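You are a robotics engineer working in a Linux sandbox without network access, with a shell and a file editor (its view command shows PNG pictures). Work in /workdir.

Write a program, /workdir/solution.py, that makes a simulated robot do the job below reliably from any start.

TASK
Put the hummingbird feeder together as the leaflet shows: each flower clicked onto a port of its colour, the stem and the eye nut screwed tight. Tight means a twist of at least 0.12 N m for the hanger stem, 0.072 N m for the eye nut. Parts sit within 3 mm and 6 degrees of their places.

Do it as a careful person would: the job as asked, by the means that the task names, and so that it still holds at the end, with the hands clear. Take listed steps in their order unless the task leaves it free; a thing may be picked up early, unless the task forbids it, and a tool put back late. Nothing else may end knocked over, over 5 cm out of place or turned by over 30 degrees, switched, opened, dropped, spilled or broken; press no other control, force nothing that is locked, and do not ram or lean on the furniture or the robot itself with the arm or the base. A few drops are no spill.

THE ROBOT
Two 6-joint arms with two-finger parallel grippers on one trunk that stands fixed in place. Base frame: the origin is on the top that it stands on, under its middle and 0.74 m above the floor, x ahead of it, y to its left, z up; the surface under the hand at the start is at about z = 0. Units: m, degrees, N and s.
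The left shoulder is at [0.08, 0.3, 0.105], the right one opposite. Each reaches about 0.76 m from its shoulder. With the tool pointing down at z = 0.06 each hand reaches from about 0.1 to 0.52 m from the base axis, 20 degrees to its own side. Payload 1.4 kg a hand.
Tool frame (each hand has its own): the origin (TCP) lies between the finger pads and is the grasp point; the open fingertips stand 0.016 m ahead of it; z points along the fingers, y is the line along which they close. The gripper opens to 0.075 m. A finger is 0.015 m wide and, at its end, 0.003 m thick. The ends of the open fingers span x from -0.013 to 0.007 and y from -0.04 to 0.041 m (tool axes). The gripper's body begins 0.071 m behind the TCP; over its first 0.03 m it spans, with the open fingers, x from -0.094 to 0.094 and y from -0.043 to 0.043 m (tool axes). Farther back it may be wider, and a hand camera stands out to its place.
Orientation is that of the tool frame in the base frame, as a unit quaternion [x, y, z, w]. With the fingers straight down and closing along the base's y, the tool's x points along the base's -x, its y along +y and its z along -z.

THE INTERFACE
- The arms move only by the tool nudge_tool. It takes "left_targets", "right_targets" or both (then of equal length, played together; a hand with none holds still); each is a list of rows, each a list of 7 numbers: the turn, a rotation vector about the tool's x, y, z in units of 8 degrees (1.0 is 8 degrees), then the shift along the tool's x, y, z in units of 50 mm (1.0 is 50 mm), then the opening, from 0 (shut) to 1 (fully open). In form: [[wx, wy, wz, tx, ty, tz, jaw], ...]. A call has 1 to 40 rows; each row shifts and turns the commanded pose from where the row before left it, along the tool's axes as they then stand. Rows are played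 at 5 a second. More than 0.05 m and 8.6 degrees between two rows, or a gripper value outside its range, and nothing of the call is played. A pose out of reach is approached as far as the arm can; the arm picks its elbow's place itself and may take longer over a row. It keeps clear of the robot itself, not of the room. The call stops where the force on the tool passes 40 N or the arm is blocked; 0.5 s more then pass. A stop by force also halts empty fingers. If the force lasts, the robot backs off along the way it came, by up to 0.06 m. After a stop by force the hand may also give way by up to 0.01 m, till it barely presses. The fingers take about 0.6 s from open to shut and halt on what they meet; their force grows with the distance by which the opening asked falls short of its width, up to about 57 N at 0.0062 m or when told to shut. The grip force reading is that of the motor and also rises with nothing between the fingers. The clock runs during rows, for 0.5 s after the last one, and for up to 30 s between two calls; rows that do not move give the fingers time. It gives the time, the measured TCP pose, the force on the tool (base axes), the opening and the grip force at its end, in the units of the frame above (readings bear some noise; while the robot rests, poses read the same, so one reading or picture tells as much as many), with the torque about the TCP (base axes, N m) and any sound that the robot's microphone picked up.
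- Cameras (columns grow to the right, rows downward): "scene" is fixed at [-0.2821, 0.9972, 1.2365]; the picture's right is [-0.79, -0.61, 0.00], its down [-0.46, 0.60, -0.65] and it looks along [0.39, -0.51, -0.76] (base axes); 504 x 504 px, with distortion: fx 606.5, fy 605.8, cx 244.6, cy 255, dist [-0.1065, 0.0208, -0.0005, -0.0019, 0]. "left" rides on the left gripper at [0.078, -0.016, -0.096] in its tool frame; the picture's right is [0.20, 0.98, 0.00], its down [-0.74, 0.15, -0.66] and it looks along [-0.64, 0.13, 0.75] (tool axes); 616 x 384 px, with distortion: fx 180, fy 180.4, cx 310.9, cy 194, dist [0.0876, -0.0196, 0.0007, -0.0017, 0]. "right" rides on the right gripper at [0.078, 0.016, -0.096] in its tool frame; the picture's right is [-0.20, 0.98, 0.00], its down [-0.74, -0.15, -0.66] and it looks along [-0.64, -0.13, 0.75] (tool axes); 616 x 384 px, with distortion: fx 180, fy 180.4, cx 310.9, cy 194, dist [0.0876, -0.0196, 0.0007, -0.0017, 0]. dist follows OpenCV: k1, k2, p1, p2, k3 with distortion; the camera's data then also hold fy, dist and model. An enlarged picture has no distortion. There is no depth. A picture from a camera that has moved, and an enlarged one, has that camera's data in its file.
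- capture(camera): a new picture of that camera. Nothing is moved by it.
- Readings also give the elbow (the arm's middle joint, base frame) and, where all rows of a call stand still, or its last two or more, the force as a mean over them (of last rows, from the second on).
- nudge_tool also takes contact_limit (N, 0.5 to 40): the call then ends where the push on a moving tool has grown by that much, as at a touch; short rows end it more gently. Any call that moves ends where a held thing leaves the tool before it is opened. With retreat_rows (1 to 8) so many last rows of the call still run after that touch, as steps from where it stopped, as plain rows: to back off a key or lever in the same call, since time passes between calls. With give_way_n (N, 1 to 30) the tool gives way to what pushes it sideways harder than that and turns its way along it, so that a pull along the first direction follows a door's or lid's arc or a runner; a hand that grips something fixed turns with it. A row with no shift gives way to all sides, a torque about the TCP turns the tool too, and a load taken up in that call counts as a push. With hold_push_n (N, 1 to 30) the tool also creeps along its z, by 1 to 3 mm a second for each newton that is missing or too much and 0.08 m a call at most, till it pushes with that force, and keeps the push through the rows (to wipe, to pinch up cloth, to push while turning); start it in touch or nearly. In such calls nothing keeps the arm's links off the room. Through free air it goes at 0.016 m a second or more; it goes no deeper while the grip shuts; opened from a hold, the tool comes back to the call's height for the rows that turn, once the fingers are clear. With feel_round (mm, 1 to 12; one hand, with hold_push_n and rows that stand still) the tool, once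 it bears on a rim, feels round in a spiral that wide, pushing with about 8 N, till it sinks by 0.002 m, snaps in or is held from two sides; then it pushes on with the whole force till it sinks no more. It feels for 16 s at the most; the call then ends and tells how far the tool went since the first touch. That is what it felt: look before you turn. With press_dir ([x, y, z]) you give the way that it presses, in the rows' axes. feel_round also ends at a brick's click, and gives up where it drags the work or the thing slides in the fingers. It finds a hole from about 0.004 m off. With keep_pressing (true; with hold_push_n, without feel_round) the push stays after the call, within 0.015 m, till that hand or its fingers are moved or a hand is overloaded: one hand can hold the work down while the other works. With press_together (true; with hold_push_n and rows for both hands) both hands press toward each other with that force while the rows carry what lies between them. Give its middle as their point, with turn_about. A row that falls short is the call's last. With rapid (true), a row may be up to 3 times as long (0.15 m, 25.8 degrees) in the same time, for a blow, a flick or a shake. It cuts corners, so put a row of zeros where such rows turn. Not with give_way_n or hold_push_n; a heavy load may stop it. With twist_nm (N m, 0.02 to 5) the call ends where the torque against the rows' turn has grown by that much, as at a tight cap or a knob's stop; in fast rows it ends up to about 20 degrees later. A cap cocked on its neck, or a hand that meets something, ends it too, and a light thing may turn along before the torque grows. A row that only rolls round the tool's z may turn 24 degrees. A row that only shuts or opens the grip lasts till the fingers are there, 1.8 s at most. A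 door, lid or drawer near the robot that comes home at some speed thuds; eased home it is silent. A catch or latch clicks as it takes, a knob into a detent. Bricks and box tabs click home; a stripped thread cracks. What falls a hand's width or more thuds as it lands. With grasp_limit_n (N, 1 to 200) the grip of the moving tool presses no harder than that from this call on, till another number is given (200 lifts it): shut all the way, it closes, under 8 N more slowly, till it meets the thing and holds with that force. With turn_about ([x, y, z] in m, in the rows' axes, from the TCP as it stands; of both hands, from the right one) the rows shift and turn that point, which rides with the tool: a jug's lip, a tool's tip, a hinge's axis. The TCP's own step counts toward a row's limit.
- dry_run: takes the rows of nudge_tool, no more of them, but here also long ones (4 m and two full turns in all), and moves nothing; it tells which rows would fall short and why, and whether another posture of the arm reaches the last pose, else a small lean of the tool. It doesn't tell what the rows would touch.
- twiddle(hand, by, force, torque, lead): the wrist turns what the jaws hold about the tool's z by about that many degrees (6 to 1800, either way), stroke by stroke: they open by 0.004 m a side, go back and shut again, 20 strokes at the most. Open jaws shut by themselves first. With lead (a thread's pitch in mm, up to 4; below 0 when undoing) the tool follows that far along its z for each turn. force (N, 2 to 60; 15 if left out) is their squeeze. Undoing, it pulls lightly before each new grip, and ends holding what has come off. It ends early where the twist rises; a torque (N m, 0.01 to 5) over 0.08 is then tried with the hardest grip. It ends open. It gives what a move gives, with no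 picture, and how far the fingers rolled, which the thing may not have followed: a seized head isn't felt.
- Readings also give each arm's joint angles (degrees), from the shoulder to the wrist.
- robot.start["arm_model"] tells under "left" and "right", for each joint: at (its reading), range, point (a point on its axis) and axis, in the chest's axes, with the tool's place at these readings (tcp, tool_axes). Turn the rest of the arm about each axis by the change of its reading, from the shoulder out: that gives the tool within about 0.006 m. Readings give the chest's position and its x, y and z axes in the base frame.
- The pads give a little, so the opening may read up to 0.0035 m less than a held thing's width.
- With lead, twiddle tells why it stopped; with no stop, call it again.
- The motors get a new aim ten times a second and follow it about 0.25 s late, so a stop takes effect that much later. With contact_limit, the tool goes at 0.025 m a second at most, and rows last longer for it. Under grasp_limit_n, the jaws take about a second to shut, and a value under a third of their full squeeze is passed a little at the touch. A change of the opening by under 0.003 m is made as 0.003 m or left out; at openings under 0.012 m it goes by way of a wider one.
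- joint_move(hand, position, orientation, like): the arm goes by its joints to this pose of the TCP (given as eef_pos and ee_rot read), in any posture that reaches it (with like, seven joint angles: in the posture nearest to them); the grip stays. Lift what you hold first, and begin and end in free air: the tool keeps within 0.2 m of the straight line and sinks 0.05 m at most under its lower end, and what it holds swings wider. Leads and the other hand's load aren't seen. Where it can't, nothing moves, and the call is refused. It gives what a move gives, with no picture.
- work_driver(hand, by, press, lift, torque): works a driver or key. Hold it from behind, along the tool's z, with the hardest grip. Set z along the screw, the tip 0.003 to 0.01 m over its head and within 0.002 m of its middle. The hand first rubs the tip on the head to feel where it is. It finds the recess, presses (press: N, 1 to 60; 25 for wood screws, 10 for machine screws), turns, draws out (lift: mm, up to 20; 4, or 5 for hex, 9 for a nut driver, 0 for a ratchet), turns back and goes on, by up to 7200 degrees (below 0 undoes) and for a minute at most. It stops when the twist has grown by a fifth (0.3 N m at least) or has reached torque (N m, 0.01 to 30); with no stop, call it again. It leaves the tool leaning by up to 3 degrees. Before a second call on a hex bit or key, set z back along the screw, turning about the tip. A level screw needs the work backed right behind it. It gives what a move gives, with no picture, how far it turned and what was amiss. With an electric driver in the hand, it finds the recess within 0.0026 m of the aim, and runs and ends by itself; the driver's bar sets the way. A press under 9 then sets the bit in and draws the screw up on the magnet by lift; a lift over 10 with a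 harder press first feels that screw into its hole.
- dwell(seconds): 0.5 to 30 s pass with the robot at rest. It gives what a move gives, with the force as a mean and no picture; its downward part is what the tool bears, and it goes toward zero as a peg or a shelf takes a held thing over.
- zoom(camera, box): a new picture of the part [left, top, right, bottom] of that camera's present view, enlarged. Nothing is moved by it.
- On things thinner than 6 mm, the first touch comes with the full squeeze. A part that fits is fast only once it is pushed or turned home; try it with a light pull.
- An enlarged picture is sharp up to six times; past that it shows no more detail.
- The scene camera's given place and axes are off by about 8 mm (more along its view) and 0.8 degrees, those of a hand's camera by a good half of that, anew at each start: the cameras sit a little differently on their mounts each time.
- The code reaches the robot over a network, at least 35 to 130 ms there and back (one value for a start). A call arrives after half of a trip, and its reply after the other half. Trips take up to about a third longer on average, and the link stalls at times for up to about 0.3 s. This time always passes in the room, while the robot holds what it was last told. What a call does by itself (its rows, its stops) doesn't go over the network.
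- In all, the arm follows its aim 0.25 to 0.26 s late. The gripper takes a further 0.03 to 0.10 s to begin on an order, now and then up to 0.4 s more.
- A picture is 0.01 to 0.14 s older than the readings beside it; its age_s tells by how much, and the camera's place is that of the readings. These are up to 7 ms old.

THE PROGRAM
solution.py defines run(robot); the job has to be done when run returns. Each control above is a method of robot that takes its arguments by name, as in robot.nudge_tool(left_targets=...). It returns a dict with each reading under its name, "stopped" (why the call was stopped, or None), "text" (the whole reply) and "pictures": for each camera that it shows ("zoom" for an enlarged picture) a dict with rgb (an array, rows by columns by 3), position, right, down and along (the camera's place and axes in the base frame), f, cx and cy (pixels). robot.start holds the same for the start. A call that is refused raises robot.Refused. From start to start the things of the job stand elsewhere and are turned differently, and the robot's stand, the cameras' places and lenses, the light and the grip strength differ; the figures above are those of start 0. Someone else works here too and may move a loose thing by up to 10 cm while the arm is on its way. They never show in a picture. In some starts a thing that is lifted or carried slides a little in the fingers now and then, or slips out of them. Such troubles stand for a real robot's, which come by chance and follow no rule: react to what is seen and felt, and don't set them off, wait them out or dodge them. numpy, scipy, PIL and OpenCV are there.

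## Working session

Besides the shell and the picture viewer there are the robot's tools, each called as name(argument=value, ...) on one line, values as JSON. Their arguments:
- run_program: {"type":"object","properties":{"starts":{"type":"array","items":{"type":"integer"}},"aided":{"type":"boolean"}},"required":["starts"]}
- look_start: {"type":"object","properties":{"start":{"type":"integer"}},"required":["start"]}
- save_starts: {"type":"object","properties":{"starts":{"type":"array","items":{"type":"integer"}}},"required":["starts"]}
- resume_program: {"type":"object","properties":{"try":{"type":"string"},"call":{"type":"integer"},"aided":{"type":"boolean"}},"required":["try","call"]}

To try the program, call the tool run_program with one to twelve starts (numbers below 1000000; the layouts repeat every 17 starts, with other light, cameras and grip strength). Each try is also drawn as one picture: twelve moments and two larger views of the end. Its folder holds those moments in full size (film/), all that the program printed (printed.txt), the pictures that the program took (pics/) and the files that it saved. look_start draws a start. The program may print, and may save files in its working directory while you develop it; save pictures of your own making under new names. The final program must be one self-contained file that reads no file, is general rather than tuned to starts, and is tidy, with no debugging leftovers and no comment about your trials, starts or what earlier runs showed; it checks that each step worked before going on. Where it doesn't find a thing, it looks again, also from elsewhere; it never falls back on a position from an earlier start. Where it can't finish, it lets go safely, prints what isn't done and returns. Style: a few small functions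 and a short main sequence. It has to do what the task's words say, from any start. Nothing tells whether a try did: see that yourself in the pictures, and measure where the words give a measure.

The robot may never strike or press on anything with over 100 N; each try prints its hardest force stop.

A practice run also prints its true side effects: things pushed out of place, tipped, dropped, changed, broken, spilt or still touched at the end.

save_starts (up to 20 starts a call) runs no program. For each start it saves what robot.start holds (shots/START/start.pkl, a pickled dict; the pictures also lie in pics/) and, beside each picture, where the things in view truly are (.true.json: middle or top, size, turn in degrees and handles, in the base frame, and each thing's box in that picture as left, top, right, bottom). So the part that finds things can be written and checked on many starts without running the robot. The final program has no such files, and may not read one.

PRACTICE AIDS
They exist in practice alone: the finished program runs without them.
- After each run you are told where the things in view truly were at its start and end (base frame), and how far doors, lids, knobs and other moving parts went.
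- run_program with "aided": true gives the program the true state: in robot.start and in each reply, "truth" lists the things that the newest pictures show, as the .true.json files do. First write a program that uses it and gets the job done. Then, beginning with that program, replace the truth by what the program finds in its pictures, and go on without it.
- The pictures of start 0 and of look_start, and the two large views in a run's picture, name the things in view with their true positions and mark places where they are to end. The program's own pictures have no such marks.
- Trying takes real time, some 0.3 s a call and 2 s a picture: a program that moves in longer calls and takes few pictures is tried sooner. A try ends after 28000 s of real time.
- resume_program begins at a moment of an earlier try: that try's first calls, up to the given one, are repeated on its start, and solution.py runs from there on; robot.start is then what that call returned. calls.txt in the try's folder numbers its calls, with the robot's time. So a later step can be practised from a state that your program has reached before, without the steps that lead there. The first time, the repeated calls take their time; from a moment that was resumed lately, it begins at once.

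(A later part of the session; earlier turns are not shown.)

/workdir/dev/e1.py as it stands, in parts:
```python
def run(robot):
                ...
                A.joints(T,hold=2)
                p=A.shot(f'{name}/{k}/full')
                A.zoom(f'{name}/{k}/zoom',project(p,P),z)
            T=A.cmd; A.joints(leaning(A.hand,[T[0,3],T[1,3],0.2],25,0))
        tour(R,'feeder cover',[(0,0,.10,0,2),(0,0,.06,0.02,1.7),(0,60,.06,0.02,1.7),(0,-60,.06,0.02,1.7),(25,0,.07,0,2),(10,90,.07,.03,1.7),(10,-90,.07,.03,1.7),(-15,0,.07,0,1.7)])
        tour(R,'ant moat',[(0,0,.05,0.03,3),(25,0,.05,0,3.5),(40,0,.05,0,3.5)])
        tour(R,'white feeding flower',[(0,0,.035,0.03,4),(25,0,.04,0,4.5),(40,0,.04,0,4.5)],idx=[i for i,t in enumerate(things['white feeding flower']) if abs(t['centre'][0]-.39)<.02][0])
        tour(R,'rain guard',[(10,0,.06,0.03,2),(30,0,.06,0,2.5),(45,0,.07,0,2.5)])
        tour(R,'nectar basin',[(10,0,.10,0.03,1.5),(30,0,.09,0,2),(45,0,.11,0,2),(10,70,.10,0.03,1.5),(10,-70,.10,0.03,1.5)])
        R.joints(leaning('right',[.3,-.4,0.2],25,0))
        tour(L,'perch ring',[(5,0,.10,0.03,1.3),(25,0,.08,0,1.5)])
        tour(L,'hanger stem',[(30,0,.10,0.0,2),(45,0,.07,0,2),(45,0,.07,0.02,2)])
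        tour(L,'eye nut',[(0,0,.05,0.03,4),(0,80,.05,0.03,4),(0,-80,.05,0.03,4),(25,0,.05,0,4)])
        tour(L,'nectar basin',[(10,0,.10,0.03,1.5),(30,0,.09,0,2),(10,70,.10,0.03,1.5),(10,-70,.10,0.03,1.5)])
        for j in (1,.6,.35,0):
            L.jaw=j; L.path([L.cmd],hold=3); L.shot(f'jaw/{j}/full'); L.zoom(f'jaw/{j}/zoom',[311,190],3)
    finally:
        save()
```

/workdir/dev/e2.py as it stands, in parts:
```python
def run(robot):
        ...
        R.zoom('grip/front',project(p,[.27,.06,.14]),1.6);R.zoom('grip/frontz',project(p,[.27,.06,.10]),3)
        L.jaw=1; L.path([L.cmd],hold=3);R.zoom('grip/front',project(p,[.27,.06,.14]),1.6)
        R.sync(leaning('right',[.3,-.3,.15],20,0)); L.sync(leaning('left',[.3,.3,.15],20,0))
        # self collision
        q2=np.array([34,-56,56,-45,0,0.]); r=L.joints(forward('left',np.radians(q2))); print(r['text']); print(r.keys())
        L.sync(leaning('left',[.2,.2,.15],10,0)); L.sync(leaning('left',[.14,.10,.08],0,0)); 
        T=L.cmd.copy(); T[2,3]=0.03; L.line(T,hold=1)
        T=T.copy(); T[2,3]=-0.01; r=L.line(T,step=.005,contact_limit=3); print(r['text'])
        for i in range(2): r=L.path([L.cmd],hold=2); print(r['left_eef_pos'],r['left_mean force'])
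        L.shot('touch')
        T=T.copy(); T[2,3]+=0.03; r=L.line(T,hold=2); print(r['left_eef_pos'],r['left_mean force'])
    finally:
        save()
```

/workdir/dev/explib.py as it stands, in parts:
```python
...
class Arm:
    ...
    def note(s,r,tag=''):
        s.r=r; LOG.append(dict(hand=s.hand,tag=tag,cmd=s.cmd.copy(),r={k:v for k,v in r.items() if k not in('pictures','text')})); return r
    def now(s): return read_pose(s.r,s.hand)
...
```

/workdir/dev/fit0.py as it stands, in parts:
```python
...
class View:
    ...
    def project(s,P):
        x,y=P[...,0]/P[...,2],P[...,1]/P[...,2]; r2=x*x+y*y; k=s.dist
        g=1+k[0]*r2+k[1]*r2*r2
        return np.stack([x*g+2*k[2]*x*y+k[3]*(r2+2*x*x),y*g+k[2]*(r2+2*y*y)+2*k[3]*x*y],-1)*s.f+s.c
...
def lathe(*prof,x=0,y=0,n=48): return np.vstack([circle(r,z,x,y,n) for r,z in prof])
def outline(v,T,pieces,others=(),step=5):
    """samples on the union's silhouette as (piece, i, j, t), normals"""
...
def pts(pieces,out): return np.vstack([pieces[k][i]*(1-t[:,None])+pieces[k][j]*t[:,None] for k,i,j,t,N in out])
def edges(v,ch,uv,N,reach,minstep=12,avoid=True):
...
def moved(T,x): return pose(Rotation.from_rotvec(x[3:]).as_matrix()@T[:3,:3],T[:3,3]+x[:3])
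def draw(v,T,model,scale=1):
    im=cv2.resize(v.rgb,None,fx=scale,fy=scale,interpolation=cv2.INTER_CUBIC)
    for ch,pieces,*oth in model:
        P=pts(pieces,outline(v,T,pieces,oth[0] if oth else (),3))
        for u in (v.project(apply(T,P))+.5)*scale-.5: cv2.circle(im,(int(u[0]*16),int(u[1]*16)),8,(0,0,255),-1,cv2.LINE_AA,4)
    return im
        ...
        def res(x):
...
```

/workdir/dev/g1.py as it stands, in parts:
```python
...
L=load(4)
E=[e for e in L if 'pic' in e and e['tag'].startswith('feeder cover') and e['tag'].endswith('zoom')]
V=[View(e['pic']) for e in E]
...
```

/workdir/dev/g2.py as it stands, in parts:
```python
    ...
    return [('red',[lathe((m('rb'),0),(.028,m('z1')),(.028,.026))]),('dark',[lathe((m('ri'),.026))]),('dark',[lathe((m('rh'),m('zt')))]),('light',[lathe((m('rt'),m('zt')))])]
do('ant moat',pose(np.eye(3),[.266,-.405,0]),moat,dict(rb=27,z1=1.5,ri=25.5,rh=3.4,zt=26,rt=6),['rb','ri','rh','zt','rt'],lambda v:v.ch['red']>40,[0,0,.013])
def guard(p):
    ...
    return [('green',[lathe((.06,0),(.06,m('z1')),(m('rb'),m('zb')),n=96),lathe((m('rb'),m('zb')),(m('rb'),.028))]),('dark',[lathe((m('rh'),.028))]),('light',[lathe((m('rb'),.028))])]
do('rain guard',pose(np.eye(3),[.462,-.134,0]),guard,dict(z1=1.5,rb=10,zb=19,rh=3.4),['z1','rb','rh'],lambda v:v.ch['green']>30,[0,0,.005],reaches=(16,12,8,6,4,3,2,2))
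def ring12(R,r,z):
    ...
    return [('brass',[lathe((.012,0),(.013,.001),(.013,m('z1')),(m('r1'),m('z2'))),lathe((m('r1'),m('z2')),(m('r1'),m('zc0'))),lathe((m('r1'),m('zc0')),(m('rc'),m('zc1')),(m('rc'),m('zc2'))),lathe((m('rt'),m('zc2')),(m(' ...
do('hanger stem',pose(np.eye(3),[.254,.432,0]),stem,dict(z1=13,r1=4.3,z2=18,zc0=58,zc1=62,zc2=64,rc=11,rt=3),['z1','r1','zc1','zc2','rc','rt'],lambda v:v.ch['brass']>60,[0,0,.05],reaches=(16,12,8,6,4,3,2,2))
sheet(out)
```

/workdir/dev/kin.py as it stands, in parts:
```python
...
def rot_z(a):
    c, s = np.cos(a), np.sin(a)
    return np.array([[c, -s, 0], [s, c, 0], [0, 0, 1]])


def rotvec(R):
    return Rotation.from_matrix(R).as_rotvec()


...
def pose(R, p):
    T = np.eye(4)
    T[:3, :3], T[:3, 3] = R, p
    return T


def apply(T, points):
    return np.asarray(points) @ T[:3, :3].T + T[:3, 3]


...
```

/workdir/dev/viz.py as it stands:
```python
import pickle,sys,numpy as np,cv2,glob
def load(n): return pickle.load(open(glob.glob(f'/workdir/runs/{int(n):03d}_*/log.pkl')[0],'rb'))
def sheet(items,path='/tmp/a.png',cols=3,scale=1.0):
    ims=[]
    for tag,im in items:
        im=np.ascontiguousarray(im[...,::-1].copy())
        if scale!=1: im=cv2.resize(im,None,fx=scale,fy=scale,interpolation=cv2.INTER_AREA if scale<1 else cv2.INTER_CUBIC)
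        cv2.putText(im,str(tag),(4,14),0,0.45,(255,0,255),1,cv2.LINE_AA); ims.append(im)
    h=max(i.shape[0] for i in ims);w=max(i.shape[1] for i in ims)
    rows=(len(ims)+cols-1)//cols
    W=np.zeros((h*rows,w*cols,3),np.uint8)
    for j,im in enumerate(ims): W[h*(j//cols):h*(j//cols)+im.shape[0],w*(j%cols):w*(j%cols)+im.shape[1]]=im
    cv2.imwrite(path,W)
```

View /tmp/a.png

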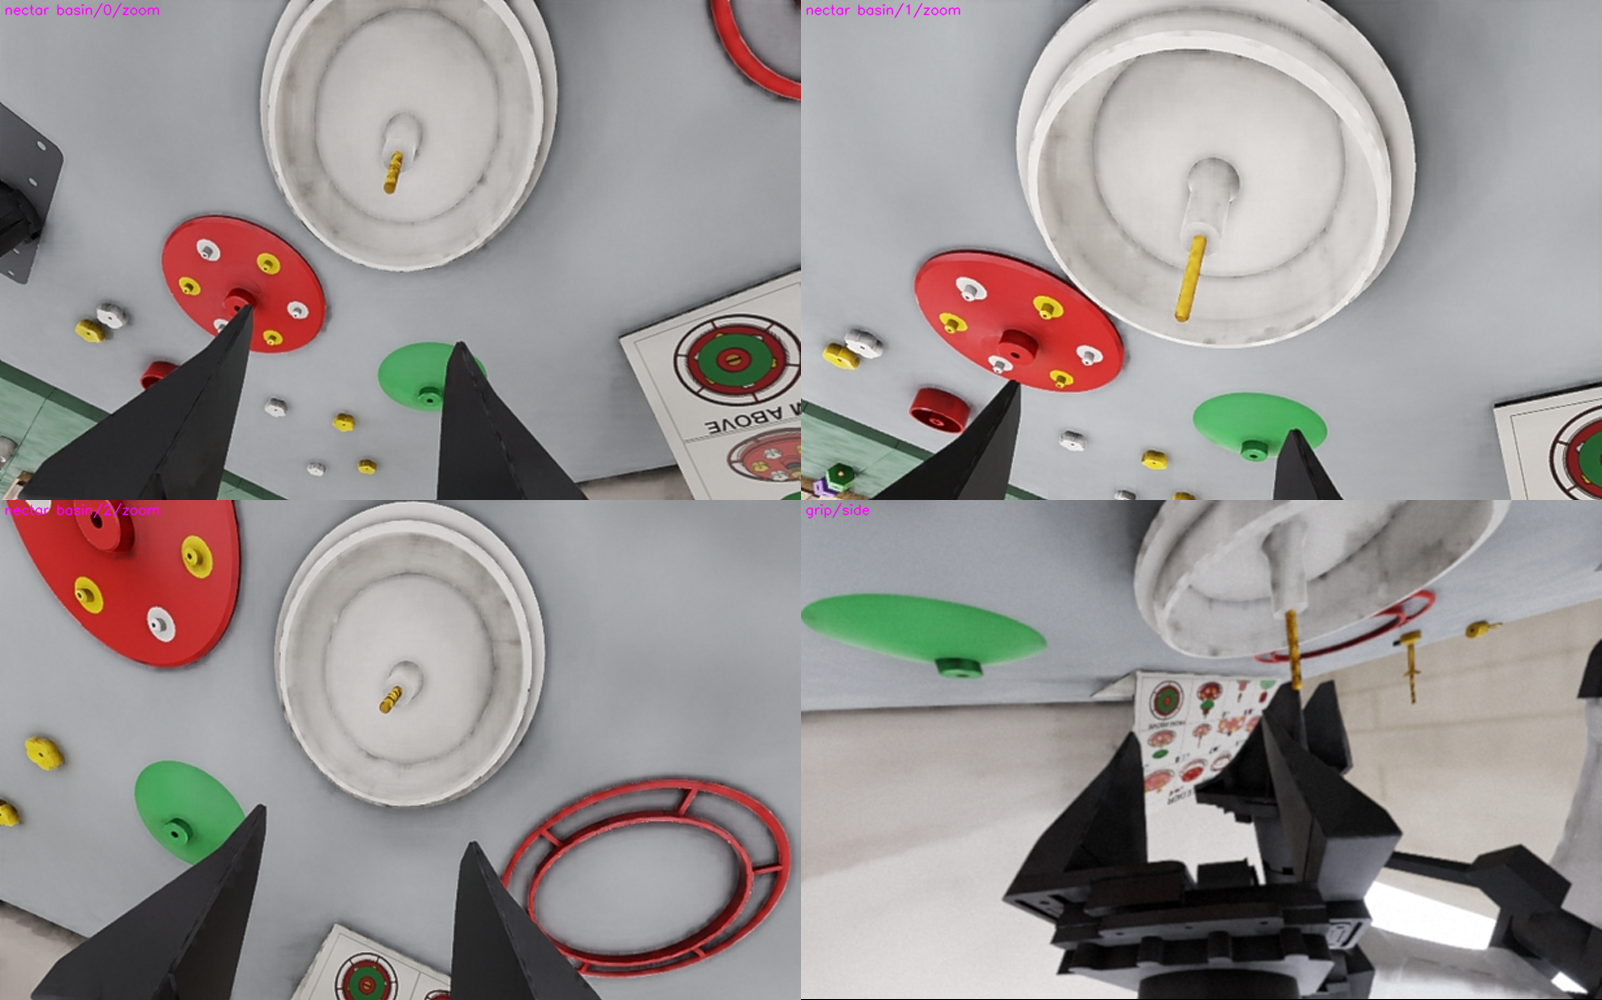

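```bash
cd /workdir/dev; cat > g3.py <<'EOF'
from fit0 import *
from viz import *
import sys,json
np.set_printoptions(precision=2,suppress=True,linewidth=200)
def truth(s):
    allt=[]
    for c in ['scene','left','right']:
        for t in json.load(open(f'/workdir/shots/{s}/pics/000_{c}.true.json'))['things']:
            if not any(t['name']==u['name'] and t['centre']==u['centre'] for u in allt): allt.append(t)
    return allt
def scene_model(tr):
    M=[];I=[]
    for t in tr:
        x,y,_=t['centre']; n=t['name']; W=pose(rot_z(np.radians(t['yaw'])),[x,y,0]); w=lambda P:apply(W,P)
        if n=='feeder cover':
            M.append(('red',[w(lathe((.077,0),(.079,.0025),(.076,.006),n=96))],[w(lathe((.013,.022)))])); I.append(('red',w(lathe((.07,.005),(.035,.005),n=12))))
            for a in np.radians(np.arange(6)*60+30): M.append(('port',[w(lathe((.0102,.006),x=.053*np.cos(a),y=.053*np.sin(a))),w(lathe((.0035,.006),(.0035,.014),x=.053*np.cos(a),y=.053*np.sin(a)))]))
        if n=='rain guard': M.append(('green',[w(lathe((.06,0),(.06,.001),(.012,.019),n=96)),w(lathe((.012,.019),(.012,.028)))])); I.append(('green',w(lathe((.052,.004),n=24))))
        if n=='ant moat': M.append(('red',[w(lathe((.026,0),(.028,.0015),(.028,.026)))])); I.append(('red',w(lathe((.024,.024),(.024,.004),n=6))))
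        if n=='hanger stem': M.append(('brass',[w(q) for q in [lathe((.012,0),(.013,.001),(.013,.013),(.004,.018)),lathe((.004,.018),(.004,.066)),lathe((.004,.064),(.011,.068),(.011,.070)),lathe((.003,.07),(.003,.121))]])); I.append(('brass',w(lathe((.008,.007),n=6))))
        if n=='yellow feeding flower': I.append(('brass',w(lathe((.008,.008),n=6)))); M.append(('brass',[w(lathe((.0132,0.001),(.0132,.010)))]))
        if n=='nectar basin': I.append(('brass',w(np.array([[0,0,z] for z in (.05,.06,.07,.08)])))); M.append(('brass',[w(lathe((.003,.043),(.003,.084)))]))
        if n=='perch ring': M.append(('red',[w(lathe((.104,.0035),(.103,.001),(.103,.006),n=96))])); I.append(('red',w(lathe((.1005,.0035),(.08,.008),n=16))))
    return M,I
def solve(v,M,I):
    T=np.linalg.inv(v.T); H,W=v.rgb.shape[:2]
    B={c:cv2.GaussianBlur(np.clip(v.ch[c],0,80),(0,0),2*v.f[0]/180) for c in('red','green','brass')}
    def vis(T,P):
        Q=apply(T,P); return (Q[:,2]>.03)&(np.hypot(Q[:,0],Q[:,1])<1.9*Q[:,2])
    I=[(c,P[vis(T,P)]) for c,P in I]
    def score(x):
        S=moved(np.eye(4),x)@T; s=0
        for c,P in I:
            if len(P): u=v.project(apply(S,P)); s+=map_coordinates(B[c],[u[:,1],u[:,0]],order=1,cval=30).sum()
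        return s
    rng=np.random.default_rng(0); mu=np.zeros(6); sd=np.array([.008]*3+[.04]*3)
    for it in range(10):
        X=mu+rng.normal(size=(150,6))*sd; s=np.array([score(x)-15*((x/np.array([.012]*3+[.05]*3))**2).sum() for x in X]); b=X[np.argsort(-s)[:20]]; mu=b.mean(0); sd=b.std(0)*1.15
    T=moved(np.eye(4),mu)@T
    M=[m for m in M if vis(T,np.vstack(m[1])).all()]
    for reach in (5,4,3,2,2):
        PP,QQ,NN=[],[],[]
        for ch,pieces,*oth in M:
            out=outline(v,T,pieces,oth[0] if oth else (),3); P=pts(pieces,out); N=np.vstack([x[4] for x in out])
            if len(P)==0: continue
            q,ok=edges(v,ch,v.project(apply(T,P)),N,reach*v.f[0]/180,20); PP.append(P[ok]);QQ.append(q[ok]);NN.append(N[ok])
        P,Q,N=np.vstack(PP),np.vstack(QQ),np.vstack(NN)
        r=least_squares(lambda x:((v.project(apply(moved(np.eye(4),x)@T,P))-Q)*N).sum(1),np.zeros(6),loss='cauchy',f_scale=.5,x_scale=[.01]*3+[.05]*3)
        T=moved(np.eye(4),r.x)@T
    C=np.linalg.inv(r.jac.T@r.jac+1e-6*np.eye(6))
    return T,M,np.median(abs(r.fun)),len(P),C
if __name__=='__main__':
    L=load(sys.argv[1]); M,I=scene_model(truth(int(sys.argv[2]))); out=[];res=[]
    for k,e in enumerate(L):
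        if 'pic' in e and 'dist' in e['pic']:
            v=View(e['pic'])
            try: T,M2,med,n,C=solve(v,M,I)
            except Exception as ex: print(e['tag'],ex); continue
            Tc=np.linalg.inv(T); h=e['hand']
            print(h[0],'%-24s'%e['tag'],n,'%.2f'%med,'dp',(Tc[:3,3]-v.T[:3,3])*1e3,'dr',np.degrees(rotvec(Tc[:3,:3]@v.T[:3,:3].T)),'sd %.1f %.2f'%(np.sqrt(np.trace(C[:3,:3]))*1e3,np.degrees(np.sqrt(np.trace(C[3:,3:])))))
            res.append(dict(k=k,hand=h,tag=e['tag'],true=Tc,read=v.T,r=e['r'],med=med,n=n,C=C,cmd=e['cmd'])); out.append((e['tag'],draw(v,T,M2)))
    pickle.dump(res,open(f'pnp{sys.argv[1]}.pkl','wb')); sheet(out[1::4][:9])
EOF
time python3 g3.py 4 12
```

```text
r feeder cover/0/full      543 0.20 dp [ 2.79 -3.78  7.86] dr [0.98 2.77 1.59] sd 0.6 0.13
r feeder cover/1/full      419 0.15 dp [ 3.96 -5.34  7.88] dr [1.21 3.05 1.54] sd 0.8 0.23
r feeder cover/2/full      452 0.17 dp [ 4.96 -7.79  2.49] dr [0.57 3.68 1.37] sd 0.6 0.17
r feeder cover/3/full      485 0.17 dp [ 3.73 -1.91  8.61] dr [1.55 2.61 1.92] sd 0.7 0.18
r feeder cover/4/full      403 0.17 dp [ 0.2  -5.87  3.78] dr [0.02 2.78 2.38] sd 0.6 0.16
r feeder cover/5/full      403 0.20 dp [ 0.29 -5.91  3.79] dr [0.06 2.71 2.38] sd 0.6 0.17
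r feeder cover/6/full      420 0.26 dp [ 2.32 -2.85  0.95] dr [0.07 2.28 2.54] sd 0.7 0.18
r feeder cover/7/full      366 0.21 dp [ 6.26 -4.38  9.31] dr [0.8  2.88 1.35] sd 0.9 0.24
r ant moat/0/full          129 0.36 dp [ 5.66 11.51  6.39] dr [ 2.48 -0.54  1.86] sd 2.3 0.47
r ant moat/1/full          129 0.30 dp [ 5.8  10.93  5.96] dr [ 2.4  -0.64  1.88] sd 2.2 0.44
r ant moat/2/full          129 0.30 dp [ 5.77 10.85  5.87] dr [ 2.42 -0.66  1.88] sd 2.2 0.45
r white feeding flower/0/full 232 0.30 dp [ 4.77 -2.53  9.28] dr [3.38 0.63 1.17] sd 1.0 0.32
r white feeding flower/1/full 273 0.33 dp [1.46 3.22 6.78] dr [2.06 1.28 2.34] sd 1.0 0.35
r white feeding flower/2/full 247 0.31 dp [-1.17  5.93  1.65] dr [0.8  0.96 2.41] sd 0.9 0.33
r rain guard/0/full        161 0.15 dp [ -0.69 -11.75   4.83] dr [2.58 1.69 2.24] sd 2.7 0.56
r rain guard/1/full        155 0.14 dp [-2.2  -9.7   1.15] dr [1.31 1.77 2.7 ] sd 1.9 0.42
r rain guard/2/full        130 0.20 dp [-2.86 -8.78 -3.08] dr [0.35 1.7  2.71] sd 1.9 0.40
r nectar basin/0/full      241 0.25 dp [ -1.57 -11.72   2.31] dr [-0.3   1.85  2.05] sd 2.5 0.35
r nectar basin/1/full      234 0.24 dp [ -1.62 -13.1   -2.51] dr [-1.19  1.25  2.57] sd 1.8 0.27
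r nectar basin/2/full      243 0.21 dp [ -1.85 -12.97  -6.51] dr [-2.05  0.66  2.6 ] sd 1.6 0.23
r nectar basin/3/full      107 0.20 dp [ 4.34 -8.03 -7.87] dr [-1.38  2.69  2.23] sd 5.5 0.70
r nectar basin/4/full      388 0.21 dp [ 0.35 -5.04  4.61] dr [-0.28  1.76  2.27] sd 1.9 0.28
l perch ring/0/full        256 0.10 dp [-2.64  0.75  1.62] dr [ 0.67 -0.71  0.17] sd 2.5 0.54
l perch ring/1/full        284 0.13 dp [-2.11  1.9   2.97] dr [ 0.51 -0.4   0.46] sd 0.7 0.18
l hanger stem/0/full       72 0.16 dp [ 79.93 -62.2    2.01] dr [ 1.06 -0.65 36.67] sd 28.5 9.46
l hanger stem/1/full       84 0.17 dp [ 34.37 -38.82   0.93] dr [ 0.58 -0.62 19.11] sd 20.3 6.79
l hanger stem/2/full       88 0.15 dp [192.14 -53.4    0.31] dr [ 1.54 -0.53 75.68] sd 20.1 6.81
eye nut/0/full need at least one array to concatenate
eye nut/1/full need at least one array to concatenate
l eye nut/2/full           117 0.12 dp [-6.75  6.47  0.6 ] dr [ 0.66 -0.23  1.04] sd 3.1 0.55
eye nut/3/full need at least one array to concatenate
l nectar basin/0/full      209 0.17 dp [-1.5  -1.72 -0.01] dr [ 0.95 -1.    0.5 ] sd 2.5 0.37
l nectar basin/1/full      234 0.24 dp [-3.72 -0.53  3.21] dr [ 1.13 -0.93  0.45] sd 2.2 0.29
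l nectar basin/2/full      329 0.14 dp [-5.28  0.32 -1.88] dr [ 0.45 -0.79  0.02] sd 1.0 0.16
l nectar basin/3/full      271 0.27 dp [-3.11 -4.73  2.99] dr [ 0.71 -1.53  0.64] sd 2.0 0.31
l jaw/1/full               224 0.20 dp [-4.01 -2.89  2.29] dr [ 1.27 -1.13  0.33] sd 2.6 0.35
l jaw/0.6/full             225 0.22 dp [-4.8  -2.47  1.26] dr [ 1.15 -1.23  0.34] sd 3.0 0.41
l jaw/0.35/full            218 0.21 dp [-4.71 -2.37  1.16] dr [ 1.15 -1.25  0.35] sd 2.9 0.40
l jaw/0/full               236 0.22 dp [-4.18 -2.51  1.48] dr [ 1.21 -1.15  0.35] sd 2.6 0.35
real	0m25.482s
user	0m25.290s
sys	0m0.126s
```

```bash
cd /workdir/dev; python3 - <<'EOF'
from viz import *
from fit0 import *
L=load(4)
z=[(e['tag'],e['pic']['rgb'][120:,60:560]) for e in L if 'pic' in e and e['tag'] in('jaw/1/full','jaw/0/full')]
z=[(t,np.clip((im/255.)**.5*255,0,255).astype(np.uint8)) for t,im in z]
out=[]
for t,im in z:
    im=cv2.resize(im,None,fx=1.8,fy=1.8,interpolation=cv2.INTER_CUBIC)
    for u in range(100,560,50): cv2.putText(im,str(u),(int((u-60)*1.8)-12,30),0,.4,(0,0,255)); cv2.line(im,(int((u-60)*1.8),32),(int((u-60)*1.8),40),(0,0,255))
    for u in range(150,384,50): cv2.putText(im,str(u),(10,int((u-120)*1.8)+4),0,.4,(0,0,255)); cv2.line(im,(0,int((u-120)*1.8)),(8,int((u-120)*1.8)),(0,0,255))
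    out.append((t,im))
for s,h,box in ((8,'right',(340,110,504,330)),(1,'left',(0,80,180,320)),(15,'right',(290,160,480,360))):
    d=pickle.load(open(f'../shots/{s}/start.pkl','rb')); v=View(d['pictures']['scene'])
    T=np.linalg.inv(v.T)@pose(Rotation.from_quat(d[h+'_ee_rot']).as_matrix(),d[h+'_eef_pos'])
    im=np.clip((v.rgb/255.)**.5*255,0,255).astype(np.uint8)[box[1]:box[3],box[0]:box[2]]; im=cv2.resize(im,None,fx=2,fy=2,interpolation=cv2.INTER_CUBIC)
    def line(P,c):
        u=(v.project(apply(T,np.array(P,float)))-box[:2])*2; cv2.polylines(im,[u.astype(np.int32)],True,c)
    line([[-.013,-.04,.016],[.007,-.04,.016],[.007,.04,.016],[-.013,.04,.016]],(0,255,0))
    line([[-.094,-.043,-.071],[.094,-.043,-.071],[.094,.043,-.071],[-.094,.043,-.071]],(255,0,0))
    line([[-.044,0,0],[-.044,0,-.24]],(0,0,255))
    out.append((s,im))
sheet(out[:2]+[('',np.hstack([cv2.copyMakeBorder(i,0,480-i.shape[0],0,0,0) for _,i in out[2:]]))],cols=2)
EOF
```

```text
(no output)
```

View /tmp/a.png

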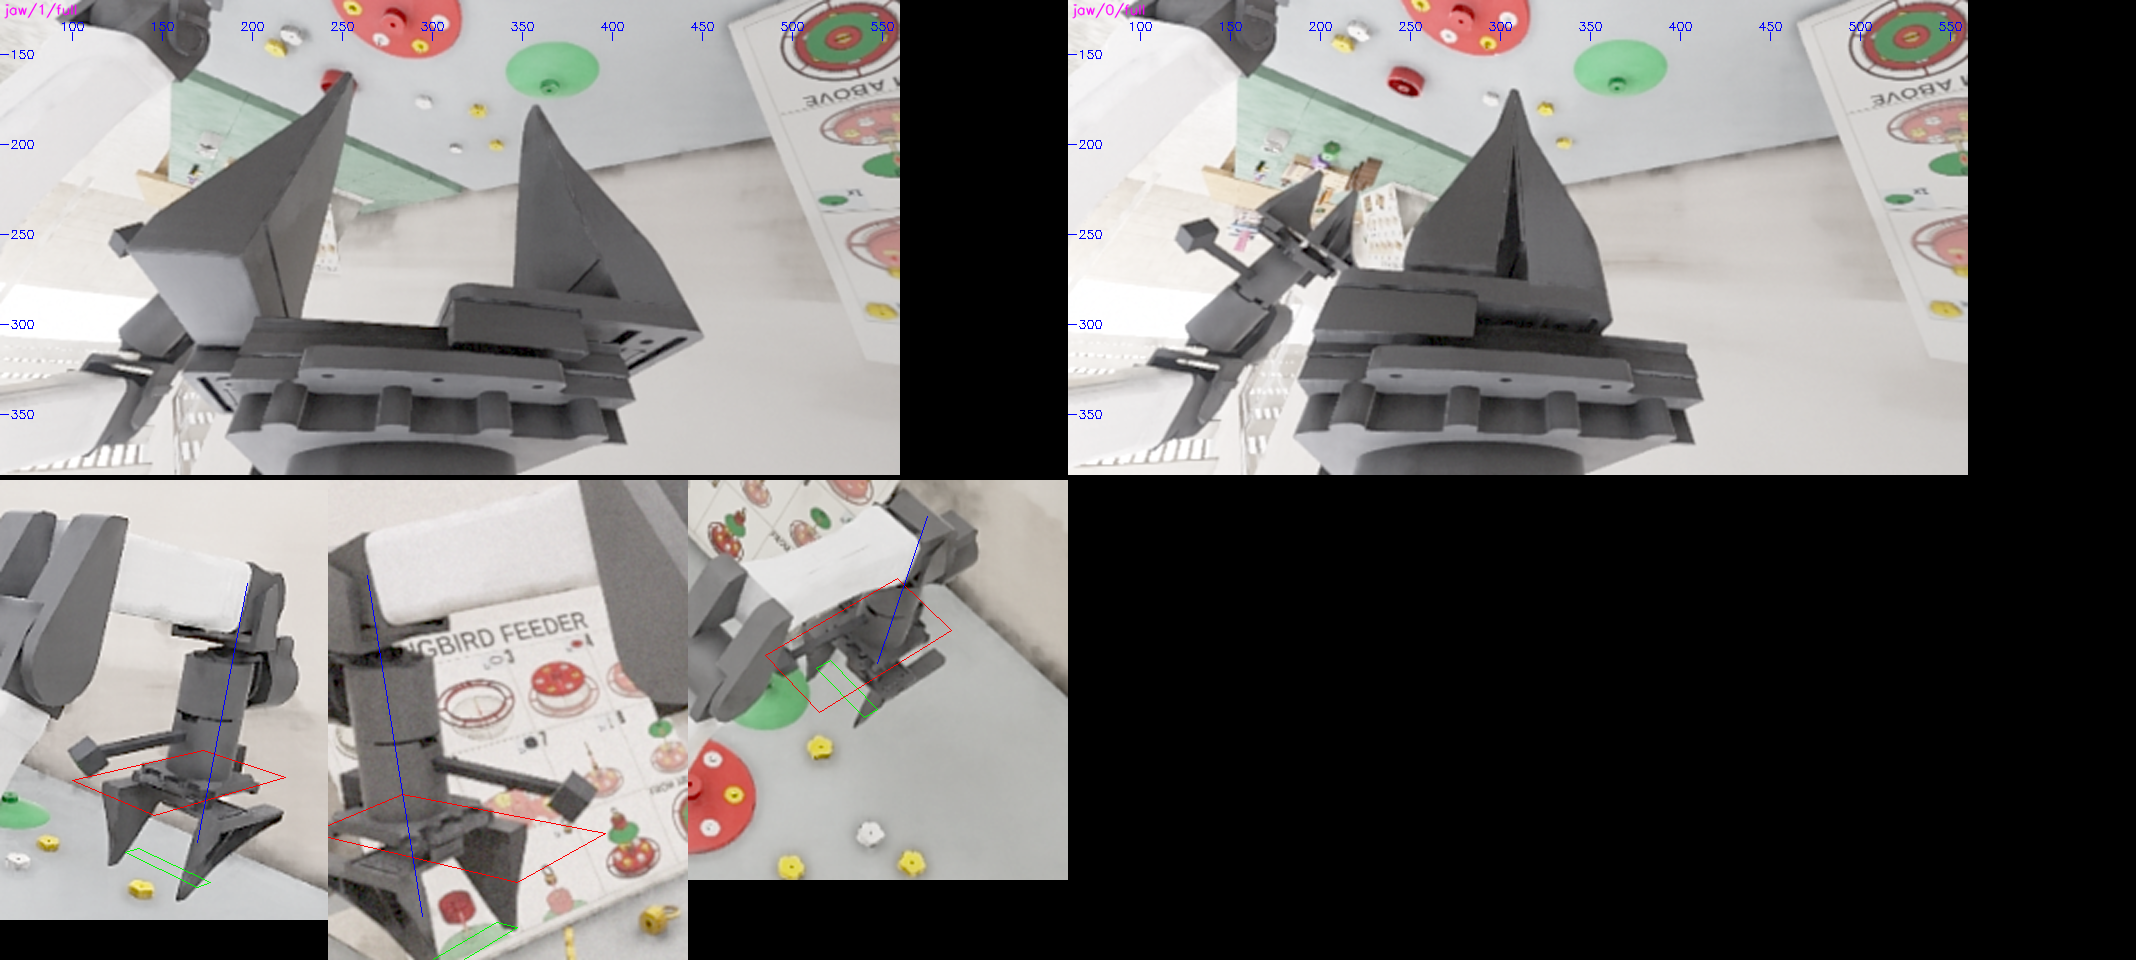

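```bash
cd /workdir/dev; python3 - <<'EOF'
from viz import *
from fit0 import *
np.set_printoptions(precision=3,suppress=True)
V={s:View(pickle.load(open(f'../shots/{s}/start.pkl','rb'))['pictures']['scene']) for s in range(17)}
def tri(obs):
    return least_squares(lambda P:np.concatenate([V[s].project(apply(np.linalg.inv(V[s].T),P))-u for s,u in obs]),[0,0,.1])
# base disc top centre, knee, head
for obs in ([(9,(180,262)),(6,(146,1290-1008)),(7,(667-504,1268-1008)),(1,(901-504,325)),(5,(1383-1008,738-504)),(13,(652-504,748-504))],
            [(6,(63,1172-1008)),(11,(1054-1008,124)),(7,(548-504,1112-1008)),(4,(886-504,768-504))]):
    r=tri(obs); print(r.x,r.fun.round(0))
# leaflet corners on the table in start 9, 10
for s,pts_ in ((9,[(181,105),(304,136),(183,13),(322,46)]),):
    v=V[s]
    for u,z in zip(pts_,(0,0,.265,.265)):
        print(least_squares(lambda P:v.project(apply(np.linalg.inv(v.T),[*P,z]))-u,[.5,0]).x)
import json
print([t for t in json.load(open('../shots/9/pics/000_scene.true.json'))['things'] if t['name']=='leaflet'])
for s in range(17): print([(t['centre'][:2],t['yaw'],t['size']) for t in json.load(open(f'../shots/{s}/pics/000_scene.true.json'))['things'] if t['name']=='leaflet'],end=' ')
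EOF
```

```text
[0.015 0.015 0.04 ] [-10.   6.   5.   0.  -3.   3.  -9.  -1.  10.  -1.   3.  -1.]
[-0.16   0.022  0.557] [ 1. -8. -3. -7.  1. 12. -1. -0.]
[0.551 0.231]
[ 0.595 -0.189]
[0.697 0.259]
[ 0.738 -0.164]
[{'name': 'leaflet', 'centre': [0.63, 0.039, 0.133], 'size': [0.42, 0.193, 0.265], 'yaw': -87.0, 'tilt': 0, 'foot_top_z': [0.0, 0.265], 'box': [177, 12, 322, 137]}]
[([0.614, 0.452], -85.0, [0.42, 0.193, 0.265])] [([0.585, 0.007], -101.0, [0.42, 0.193, 0.265])] [([0.574, 0.27], -100.0, [0.42, 0.193, 0.265])] [([0.603, 0.032], -86.0, [0.42, 0.193, 0.265])] [([0.571, -0.076], -89.0, [0.42, 0.193, 0.265])] [([0.558, 0.52], -89.0, [0.42, 0.193, 0.265])] [([0.626, 0.071], -88.0, [0.42, 0.193, 0.265])] [([0.584, 0.073], -99.0, [0.42, 0.193, 0.265])] [([0.624, 0.444], -89.0, [0.42, 0.193, 0.265])] [([0.63, 0.039], -87.0, [0.42, 0.193, 0.265])] [([0.64, 0.389], -90.0, [0.42, 0.193, 0.265])] [([0.625, 0.092], -91.0, [0.42, 0.193, 0.265])] [([0.599, 0.249], -90.0, [0.42, 0.193, 0.265])] [([0.601, 0.017], -96.0, [0.42, 0.193, 0.265])] [([0.54, 0.486], -95.0, [0.42, 0.193, 0.265])] [([0.577, 0.059], -91.0, [0.42, 0.193, 0.265])] [([0.562, -0.095], -95.0, [0.42, 0.193, 0.265])] 
```

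```bash
cd /workdir/dev; cat > p1_kin.py <<'EOF'
import itertools

import cv2
import numpy as np
from scipy.ndimage import gaussian_filter1d, map_coordinates
from scipy.spatial.transform import Rotation

# ------------------------------------------------------------------ geometry

MM = 1e-3
DEG = np.pi / 180
UP = np.array([0.0, 0.0, 1.0])


def rot(axis, angle):
    """Rotation about axis 0, 1 or 2 (x, y, z); a stack of them for an array of angles."""
    c, s = np.cos(angle), np.sin(angle)
    i, j = (axis + 1) % 3, (axis + 2) % 3
    R = np.zeros(np.shape(angle) + (3, 3))
    R[..., axis, axis] = 1
    R[..., i, i], R[..., i, j], R[..., j, i], R[..., j, j] = c, -s, s, c
    return R


def turn(vector):
    return Rotation.from_rotvec(vector).as_matrix()


def turn_vector(R):
    return Rotation.from_matrix(R).as_rotvec()


def unit(v):
    return np.asarray(v, float) / np.linalg.norm(v, axis=-1, keepdims=True)


def pose(p=(0, 0, 0), R=np.eye(3)):
    T = np.zeros(np.shape(R)[:-2] + (4, 4))
    T[..., :3, :3], T[..., :3, 3], T[..., 3, 3] = R, p, 1
    return T


inv = np.linalg.inv


def apply(T, points):
    return np.asarray(points) @ np.swapaxes(T[..., :3, :3], -1, -2) + (T[:3, 3] if T.ndim == 2 else T[:, None, :3, 3])


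def nudged(T, x):
    """T shifted by x[:3] and turned about its own origin by x[3:], both in the outer frame."""
    return pose(T[:3, 3] + x[:3], turn(x[3:]) @ T[:3, :3])


def lifted(T, height):
    return pose(UP * height) @ T


def swung(T, centre, angle, axis=UP):
    """T turned about the line through centre."""
    return pose(centre, turn(axis * angle)) @ pose(-np.asarray(centre)) @ T


def heading(v):
    return np.arctan2(v[1], v[0])


def wrapped(angle, period=2 * np.pi):
    return (angle + period / 2) % period - period / 2


def slant(a, b=UP):
    return np.arccos(np.clip(np.dot(a, b), -1, 1))


# ---------------------------------------------------------------- kinematics
# Joints are in radians from the posture with the upper arm upright and the tool pointing down.

SIDE = {"left": 1.0, "right": -1.0}
TOOL_DOWN = np.diag([-1.0, 1.0, -1.0])
WRIST_TO_TCP = np.array([0.044, 0.0, 0.1663])
JOINT_LOW = np.array([-140, -84, -85, -175, -84, -114]) * DEG
JOINT_HIGH = np.array([140, 114, 82, -3.5, 84, 114]) * DEG


def arm_base(hand):
    return np.array([0.06, 0.3 * SIDE[hand], 0.0])


def skeleton(hand, q):
    """Shoulder, elbow, forearm end and wrist centre, and the tool pose, for one posture or a stack."""
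    q = np.asarray(q).T
    swing = rot(2, q[0])
    hand_axes = swing @ rot(1, q[1] + q[2] + q[3])
    shoulder = arm_base(hand) + swing @ [0.02, 0, 0.105]
    elbow = shoulder + swing @ rot(1, q[1]) @ [0, 0, 0.264]
    knuckle = elbow + swing @ rot(1, q[1] + q[2]) @ [0.245, 0, 0.06]
    wrist = knuckle + hand_axes @ [0, 0, -0.074]
    R = hand_axes @ rot(0, q[4]) @ rot(2, q[5]) @ TOOL_DOWN
    return shoulder, elbow, knuckle, wrist, pose(wrist + R @ WRIST_TO_TCP, R)


def forward(hand, q):
    return skeleton(hand, q)[-1]


def inverse(hand, T):
    """Joints for a tool pose; NaN where it lies beyond the arm's length."""
    wrist = T[:3, 3] - T[:3, :3] @ WRIST_TO_TCP - arm_base(hand)
    swing = heading(wrist)
    M = rot(2, -swing) @ T[:3, :3] @ TOOL_DOWN
    pitch, side, roll = np.arctan2(M[0, 2], M[2, 2]), -np.arcsin(np.clip(M[1, 2], -1, 1)), np.arctan2(M[1, 0], M[1, 1])
    x = np.hypot(wrist[0], wrist[1]) - 0.02 + 0.074 * np.sin(pitch)
    z = wrist[2] - 0.105 + 0.074 * np.cos(pitch)
    upper, fore = 0.264, np.hypot(0.245, 0.06)
    c = (x * x + z * z - upper ** 2 - fore ** 2) / (2 * upper * fore)
    if abs(c) > 0.97:
        return np.full(6, np.nan)
    bend = np.arccos(c)
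    shoulder = np.arctan2(x, z) - np.arctan2(fore * np.sin(bend), upper + fore * c)
    elbow = bend - np.arctan2(0.245, 0.06)
    return np.array([swing, shoulder, elbow, pitch - shoulder - elbow, side, roll])


def joint_margin(q):
    """Degrees left to the nearest joint limit over all postures q; negative when out of reach."""
    q = np.asarray(q)
    return -90.0 if np.isnan(q).any() else min((q - JOINT_LOW).min(), (JOINT_HIGH - q).min()) / DEG


def tool_axes(yaw, lean):
    """Tool that points down and, by lean, toward the heading yaw; the camera is then behind and below."""
    return rot(2, yaw) @ rot(1, -lean) @ TOOL_DOWN


def bearing(hand, point):
    return heading(np.asarray(point)[:2] - arm_base(hand)[:2])
EOF
cat > p4_motion0.py <<'EOF'
FRICTION = np.array([0.28, 0.95, 0.85, 0.8, 0.58, 0.75]) * DEG
import pickle
LOG=[]
def hand_spheres(hand, width):
    y = width / 2
    finger = [(0, y + .002, .011, .005), (-.003, y + .004, -.004, .01), (-.008, y + .008, -.025, .015),
              (-.01, y + .012, -.052, .019), (-.04, y + .012, -.054, .019), (-.075, y + .01, -.066, .016), (-.044, .03, -.082, .033)]
    s = SIDE[hand]
    body = [(-.044, 0, -.12, .035), (-.044, 0, -.17, .055), (.04, -.008 * s, -.11, .013), (.085, -.017 * s, -.104, .022)]
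    return np.array(finger + [(a, -b, c, r) for a, b, c, r in finger] + body)
def self_clear(hand,qs):
    sh,el,kn,wr,T=skeleton(hand,np.atleast_2d(qs)); S=hand_spheres(hand,.075); P=apply(T,S[:,:3]); r=S[:,3]
    def seg(a,b,rad):
        a=np.broadcast_to(a,(len(P),3))[:,None]; b=np.broadcast_to(b,(len(P),3))[:,None]; d=b-a
        t=np.clip(((P-a)*d).sum(-1)/(d*d).sum(-1),0,1)
        return (np.linalg.norm(P-a-t[...,None]*d,axis=-1)-r-rad).min()
    return min(seg(arm_base(hand),sh,.055),seg(sh,el,.04),seg(np.zeros(3),np.array([-.17,0,.56]),.055))
class Arm:
    def __init__(s,robot,hand):
        s.robot,s.hand,s.jaw=robot,hand,1.0; s.read(robot.start); s.aim=s.q.copy(); s.dir=np.zeros(6)
    def read(s,r):
        s.r=r; j,k=r[s.hand+'_joint angles'],SIDE[s.hand]
        s.q=np.array([-k*j[0],j[1],j[3]-90,j[4]-90,k*(j[5]-90),k*j[6]])*DEG
    def rows(s,qs):
        rest,rows=s.q,[]
        for q in qs:
            mv=abs(q-rest)>.1*DEG; s.dir=np.where(mv,np.sign(q-rest),s.dir)
            aim=np.where(mv,q+FRICTION*s.dir,s.aim); rest=np.where(mv,q,rest)
            d=inv(forward(s.hand,s.aim))@forward(s.hand,aim); s.aim=aim
            rows.append([*map(float,turn_vector(d[:3,:3])/(8*DEG)),*map(float,d[:3,3]/.05),s.jaw])
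        return rows
    def log(s,tag,**k): LOG.append(dict(hand=s.hand,tag=tag,q=s.q,aim=s.aim,dir=s.dir,r={a:b for a,b in s.r.items() if a!='pictures'},cmd=None,**k))
    def shot(s,tag):
        p=s.robot.capture(camera=s.hand)['pictures'][s.hand]; s.log(tag,pic=p); return p
    def zoom(s,tag,c,z):
        w,h=616/z,384/z; x=min(max(c[0]-w/2,0),616-w); y=min(max(c[1]-h/2,0),384-h)
        p=s.robot.zoom(camera=s.hand,box=[x,y,x+w,y+h])['pictures']['zoom']; s.log(tag,pic=p); return p
def steps(hand,q0,q1):
    T=forward(hand,np.linspace(q0,q1,9)); d=np.linalg.norm(np.diff(T[:,:3,3],axis=0),axis=1).max()*8
    a=max(np.linalg.norm(turn_vector(x[:3,:3].T@y[:3,:3])) for x,y in zip(T,T[1:]))*8
    return int(max(d/.06,a/(13*DEG)))+2
def go(pairs,tag=''):
    n=max(steps(A.hand,A.q,q) for A,q in pairs); u=np.arange(1,n+1)/n; u=u-np.sin(2*np.pi*u)/(2*np.pi)*.6
    q0=[A.q for A,q in pairs]
    r=pairs[0][0].robot.nudge_tool(rapid=True,**{A.hand+'_targets':A.rows([A.q+(q-A.q)*x for x in u]+[q]) for A,q in pairs})
    for (A,q),p in zip(pairs,q0):
        A.read(r); A.log(tag,goal=q)
        if abs(A.q-q).max()>3*DEG: print('SHORT',A.hand,np.round((A.q-q)/DEG,1),r['stopped'],[l for l in r['text'].split('\n') if not l.startswith(('left_','right_','chest','time'))])
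        A.aim=np.where((abs(A.q-p)>1.5*DEG)|(abs(A.q-q).max()>3*DEG),A.q+FRICTION*A.dir,A.aim)
    return r
def save(): pickle.dump(LOG,open('log.pkl','wb'))
EOF
cat > e3.py <<'EOF'
def run(robot):
    L,R=Arm(robot,'left'),Arm(robot,'right'); rng=np.random.default_rng(int(robot.start['pictures']['scene']['f']*10))
    try:
        for A in (L,R): A.zoom('tips',[311,172],3.5)
        go([(A,inverse(A.hand,pose(A.r[A.hand+'_eef_pos']+np.array([0,0,.08]),tool_axes(bearing(A.hand,A.r[A.hand+'_eef_pos']),25*DEG))) ) for A in (L,R)])
        for az in (-75,-30,15,60,100):
            go([(A,np.array([SIDE[A.hand]*az,-8,-12,-6,0,0])*DEG) for A in (L,R)],'survey')
            for A in (L,R): A.shot('survey')
        for k in range(16):
            pairs=[]
            for A in (L,R):
                while True:
                    az=rng.uniform(-60,50)*DEG*SIDE[A.hand]; r=rng.uniform(.15,.42); p=arm_base(A.hand)+[r*np.cos(az),r*np.sin(az),rng.uniform(.15,.22) if A is L else rng.uniform(.115,.2)]
                    if p[0]>.36 or p[1]*SIDE[A.hand]<.13: continue
                    q=inverse(A.hand,pose(p,tool_axes(az+rng.uniform(-100,100)*DEG,rng.uniform(-5,35)*DEG)))
                    if joint_margin(q)<0: continue
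                    path=np.linspace(A.q,q,12); T=forward(A.hand,path)
                    if self_clear(A.hand,path)>.015 and T[:,2,3].min()>(.148 if A is L else .112) and T[:,0,3].max()<.4 and skeleton(A.hand,q)[3][1]*SIDE[A.hand]>.13: break
                pairs.append((A,q))
            go(pairs,'rand')
            for A in (L,R): A.shot('rand')
    finally:
        save()
EOF
cat p1_kin.py p4_motion0.py e3.py > ../solution.py; python3 -c "
exec(open('../solution.py').read())
q=np.array([0,-8,-12,-6,0,0])*DEG
print(forward('left',q).round(3), self_clear('left',q))
for q in ([34,-46.5,46,-36,0,0],[26,-32.4,50.1,-42.6,0,0],[34.2,-37.7,36.8,-29.1,0,0]): print(self_clear('left',np.array(q)*DEG))
"
```

```text
[[-0.899  0.     0.438  0.319]
 [ 0.     1.     0.     0.3  ]
 [-0.438  0.    -0.899  0.271]
 [ 0.     0.     0.     1.   ]] 0.08558654236809474
-0.00974393432456691
-0.016923487410276328
0.022722562694110597
```

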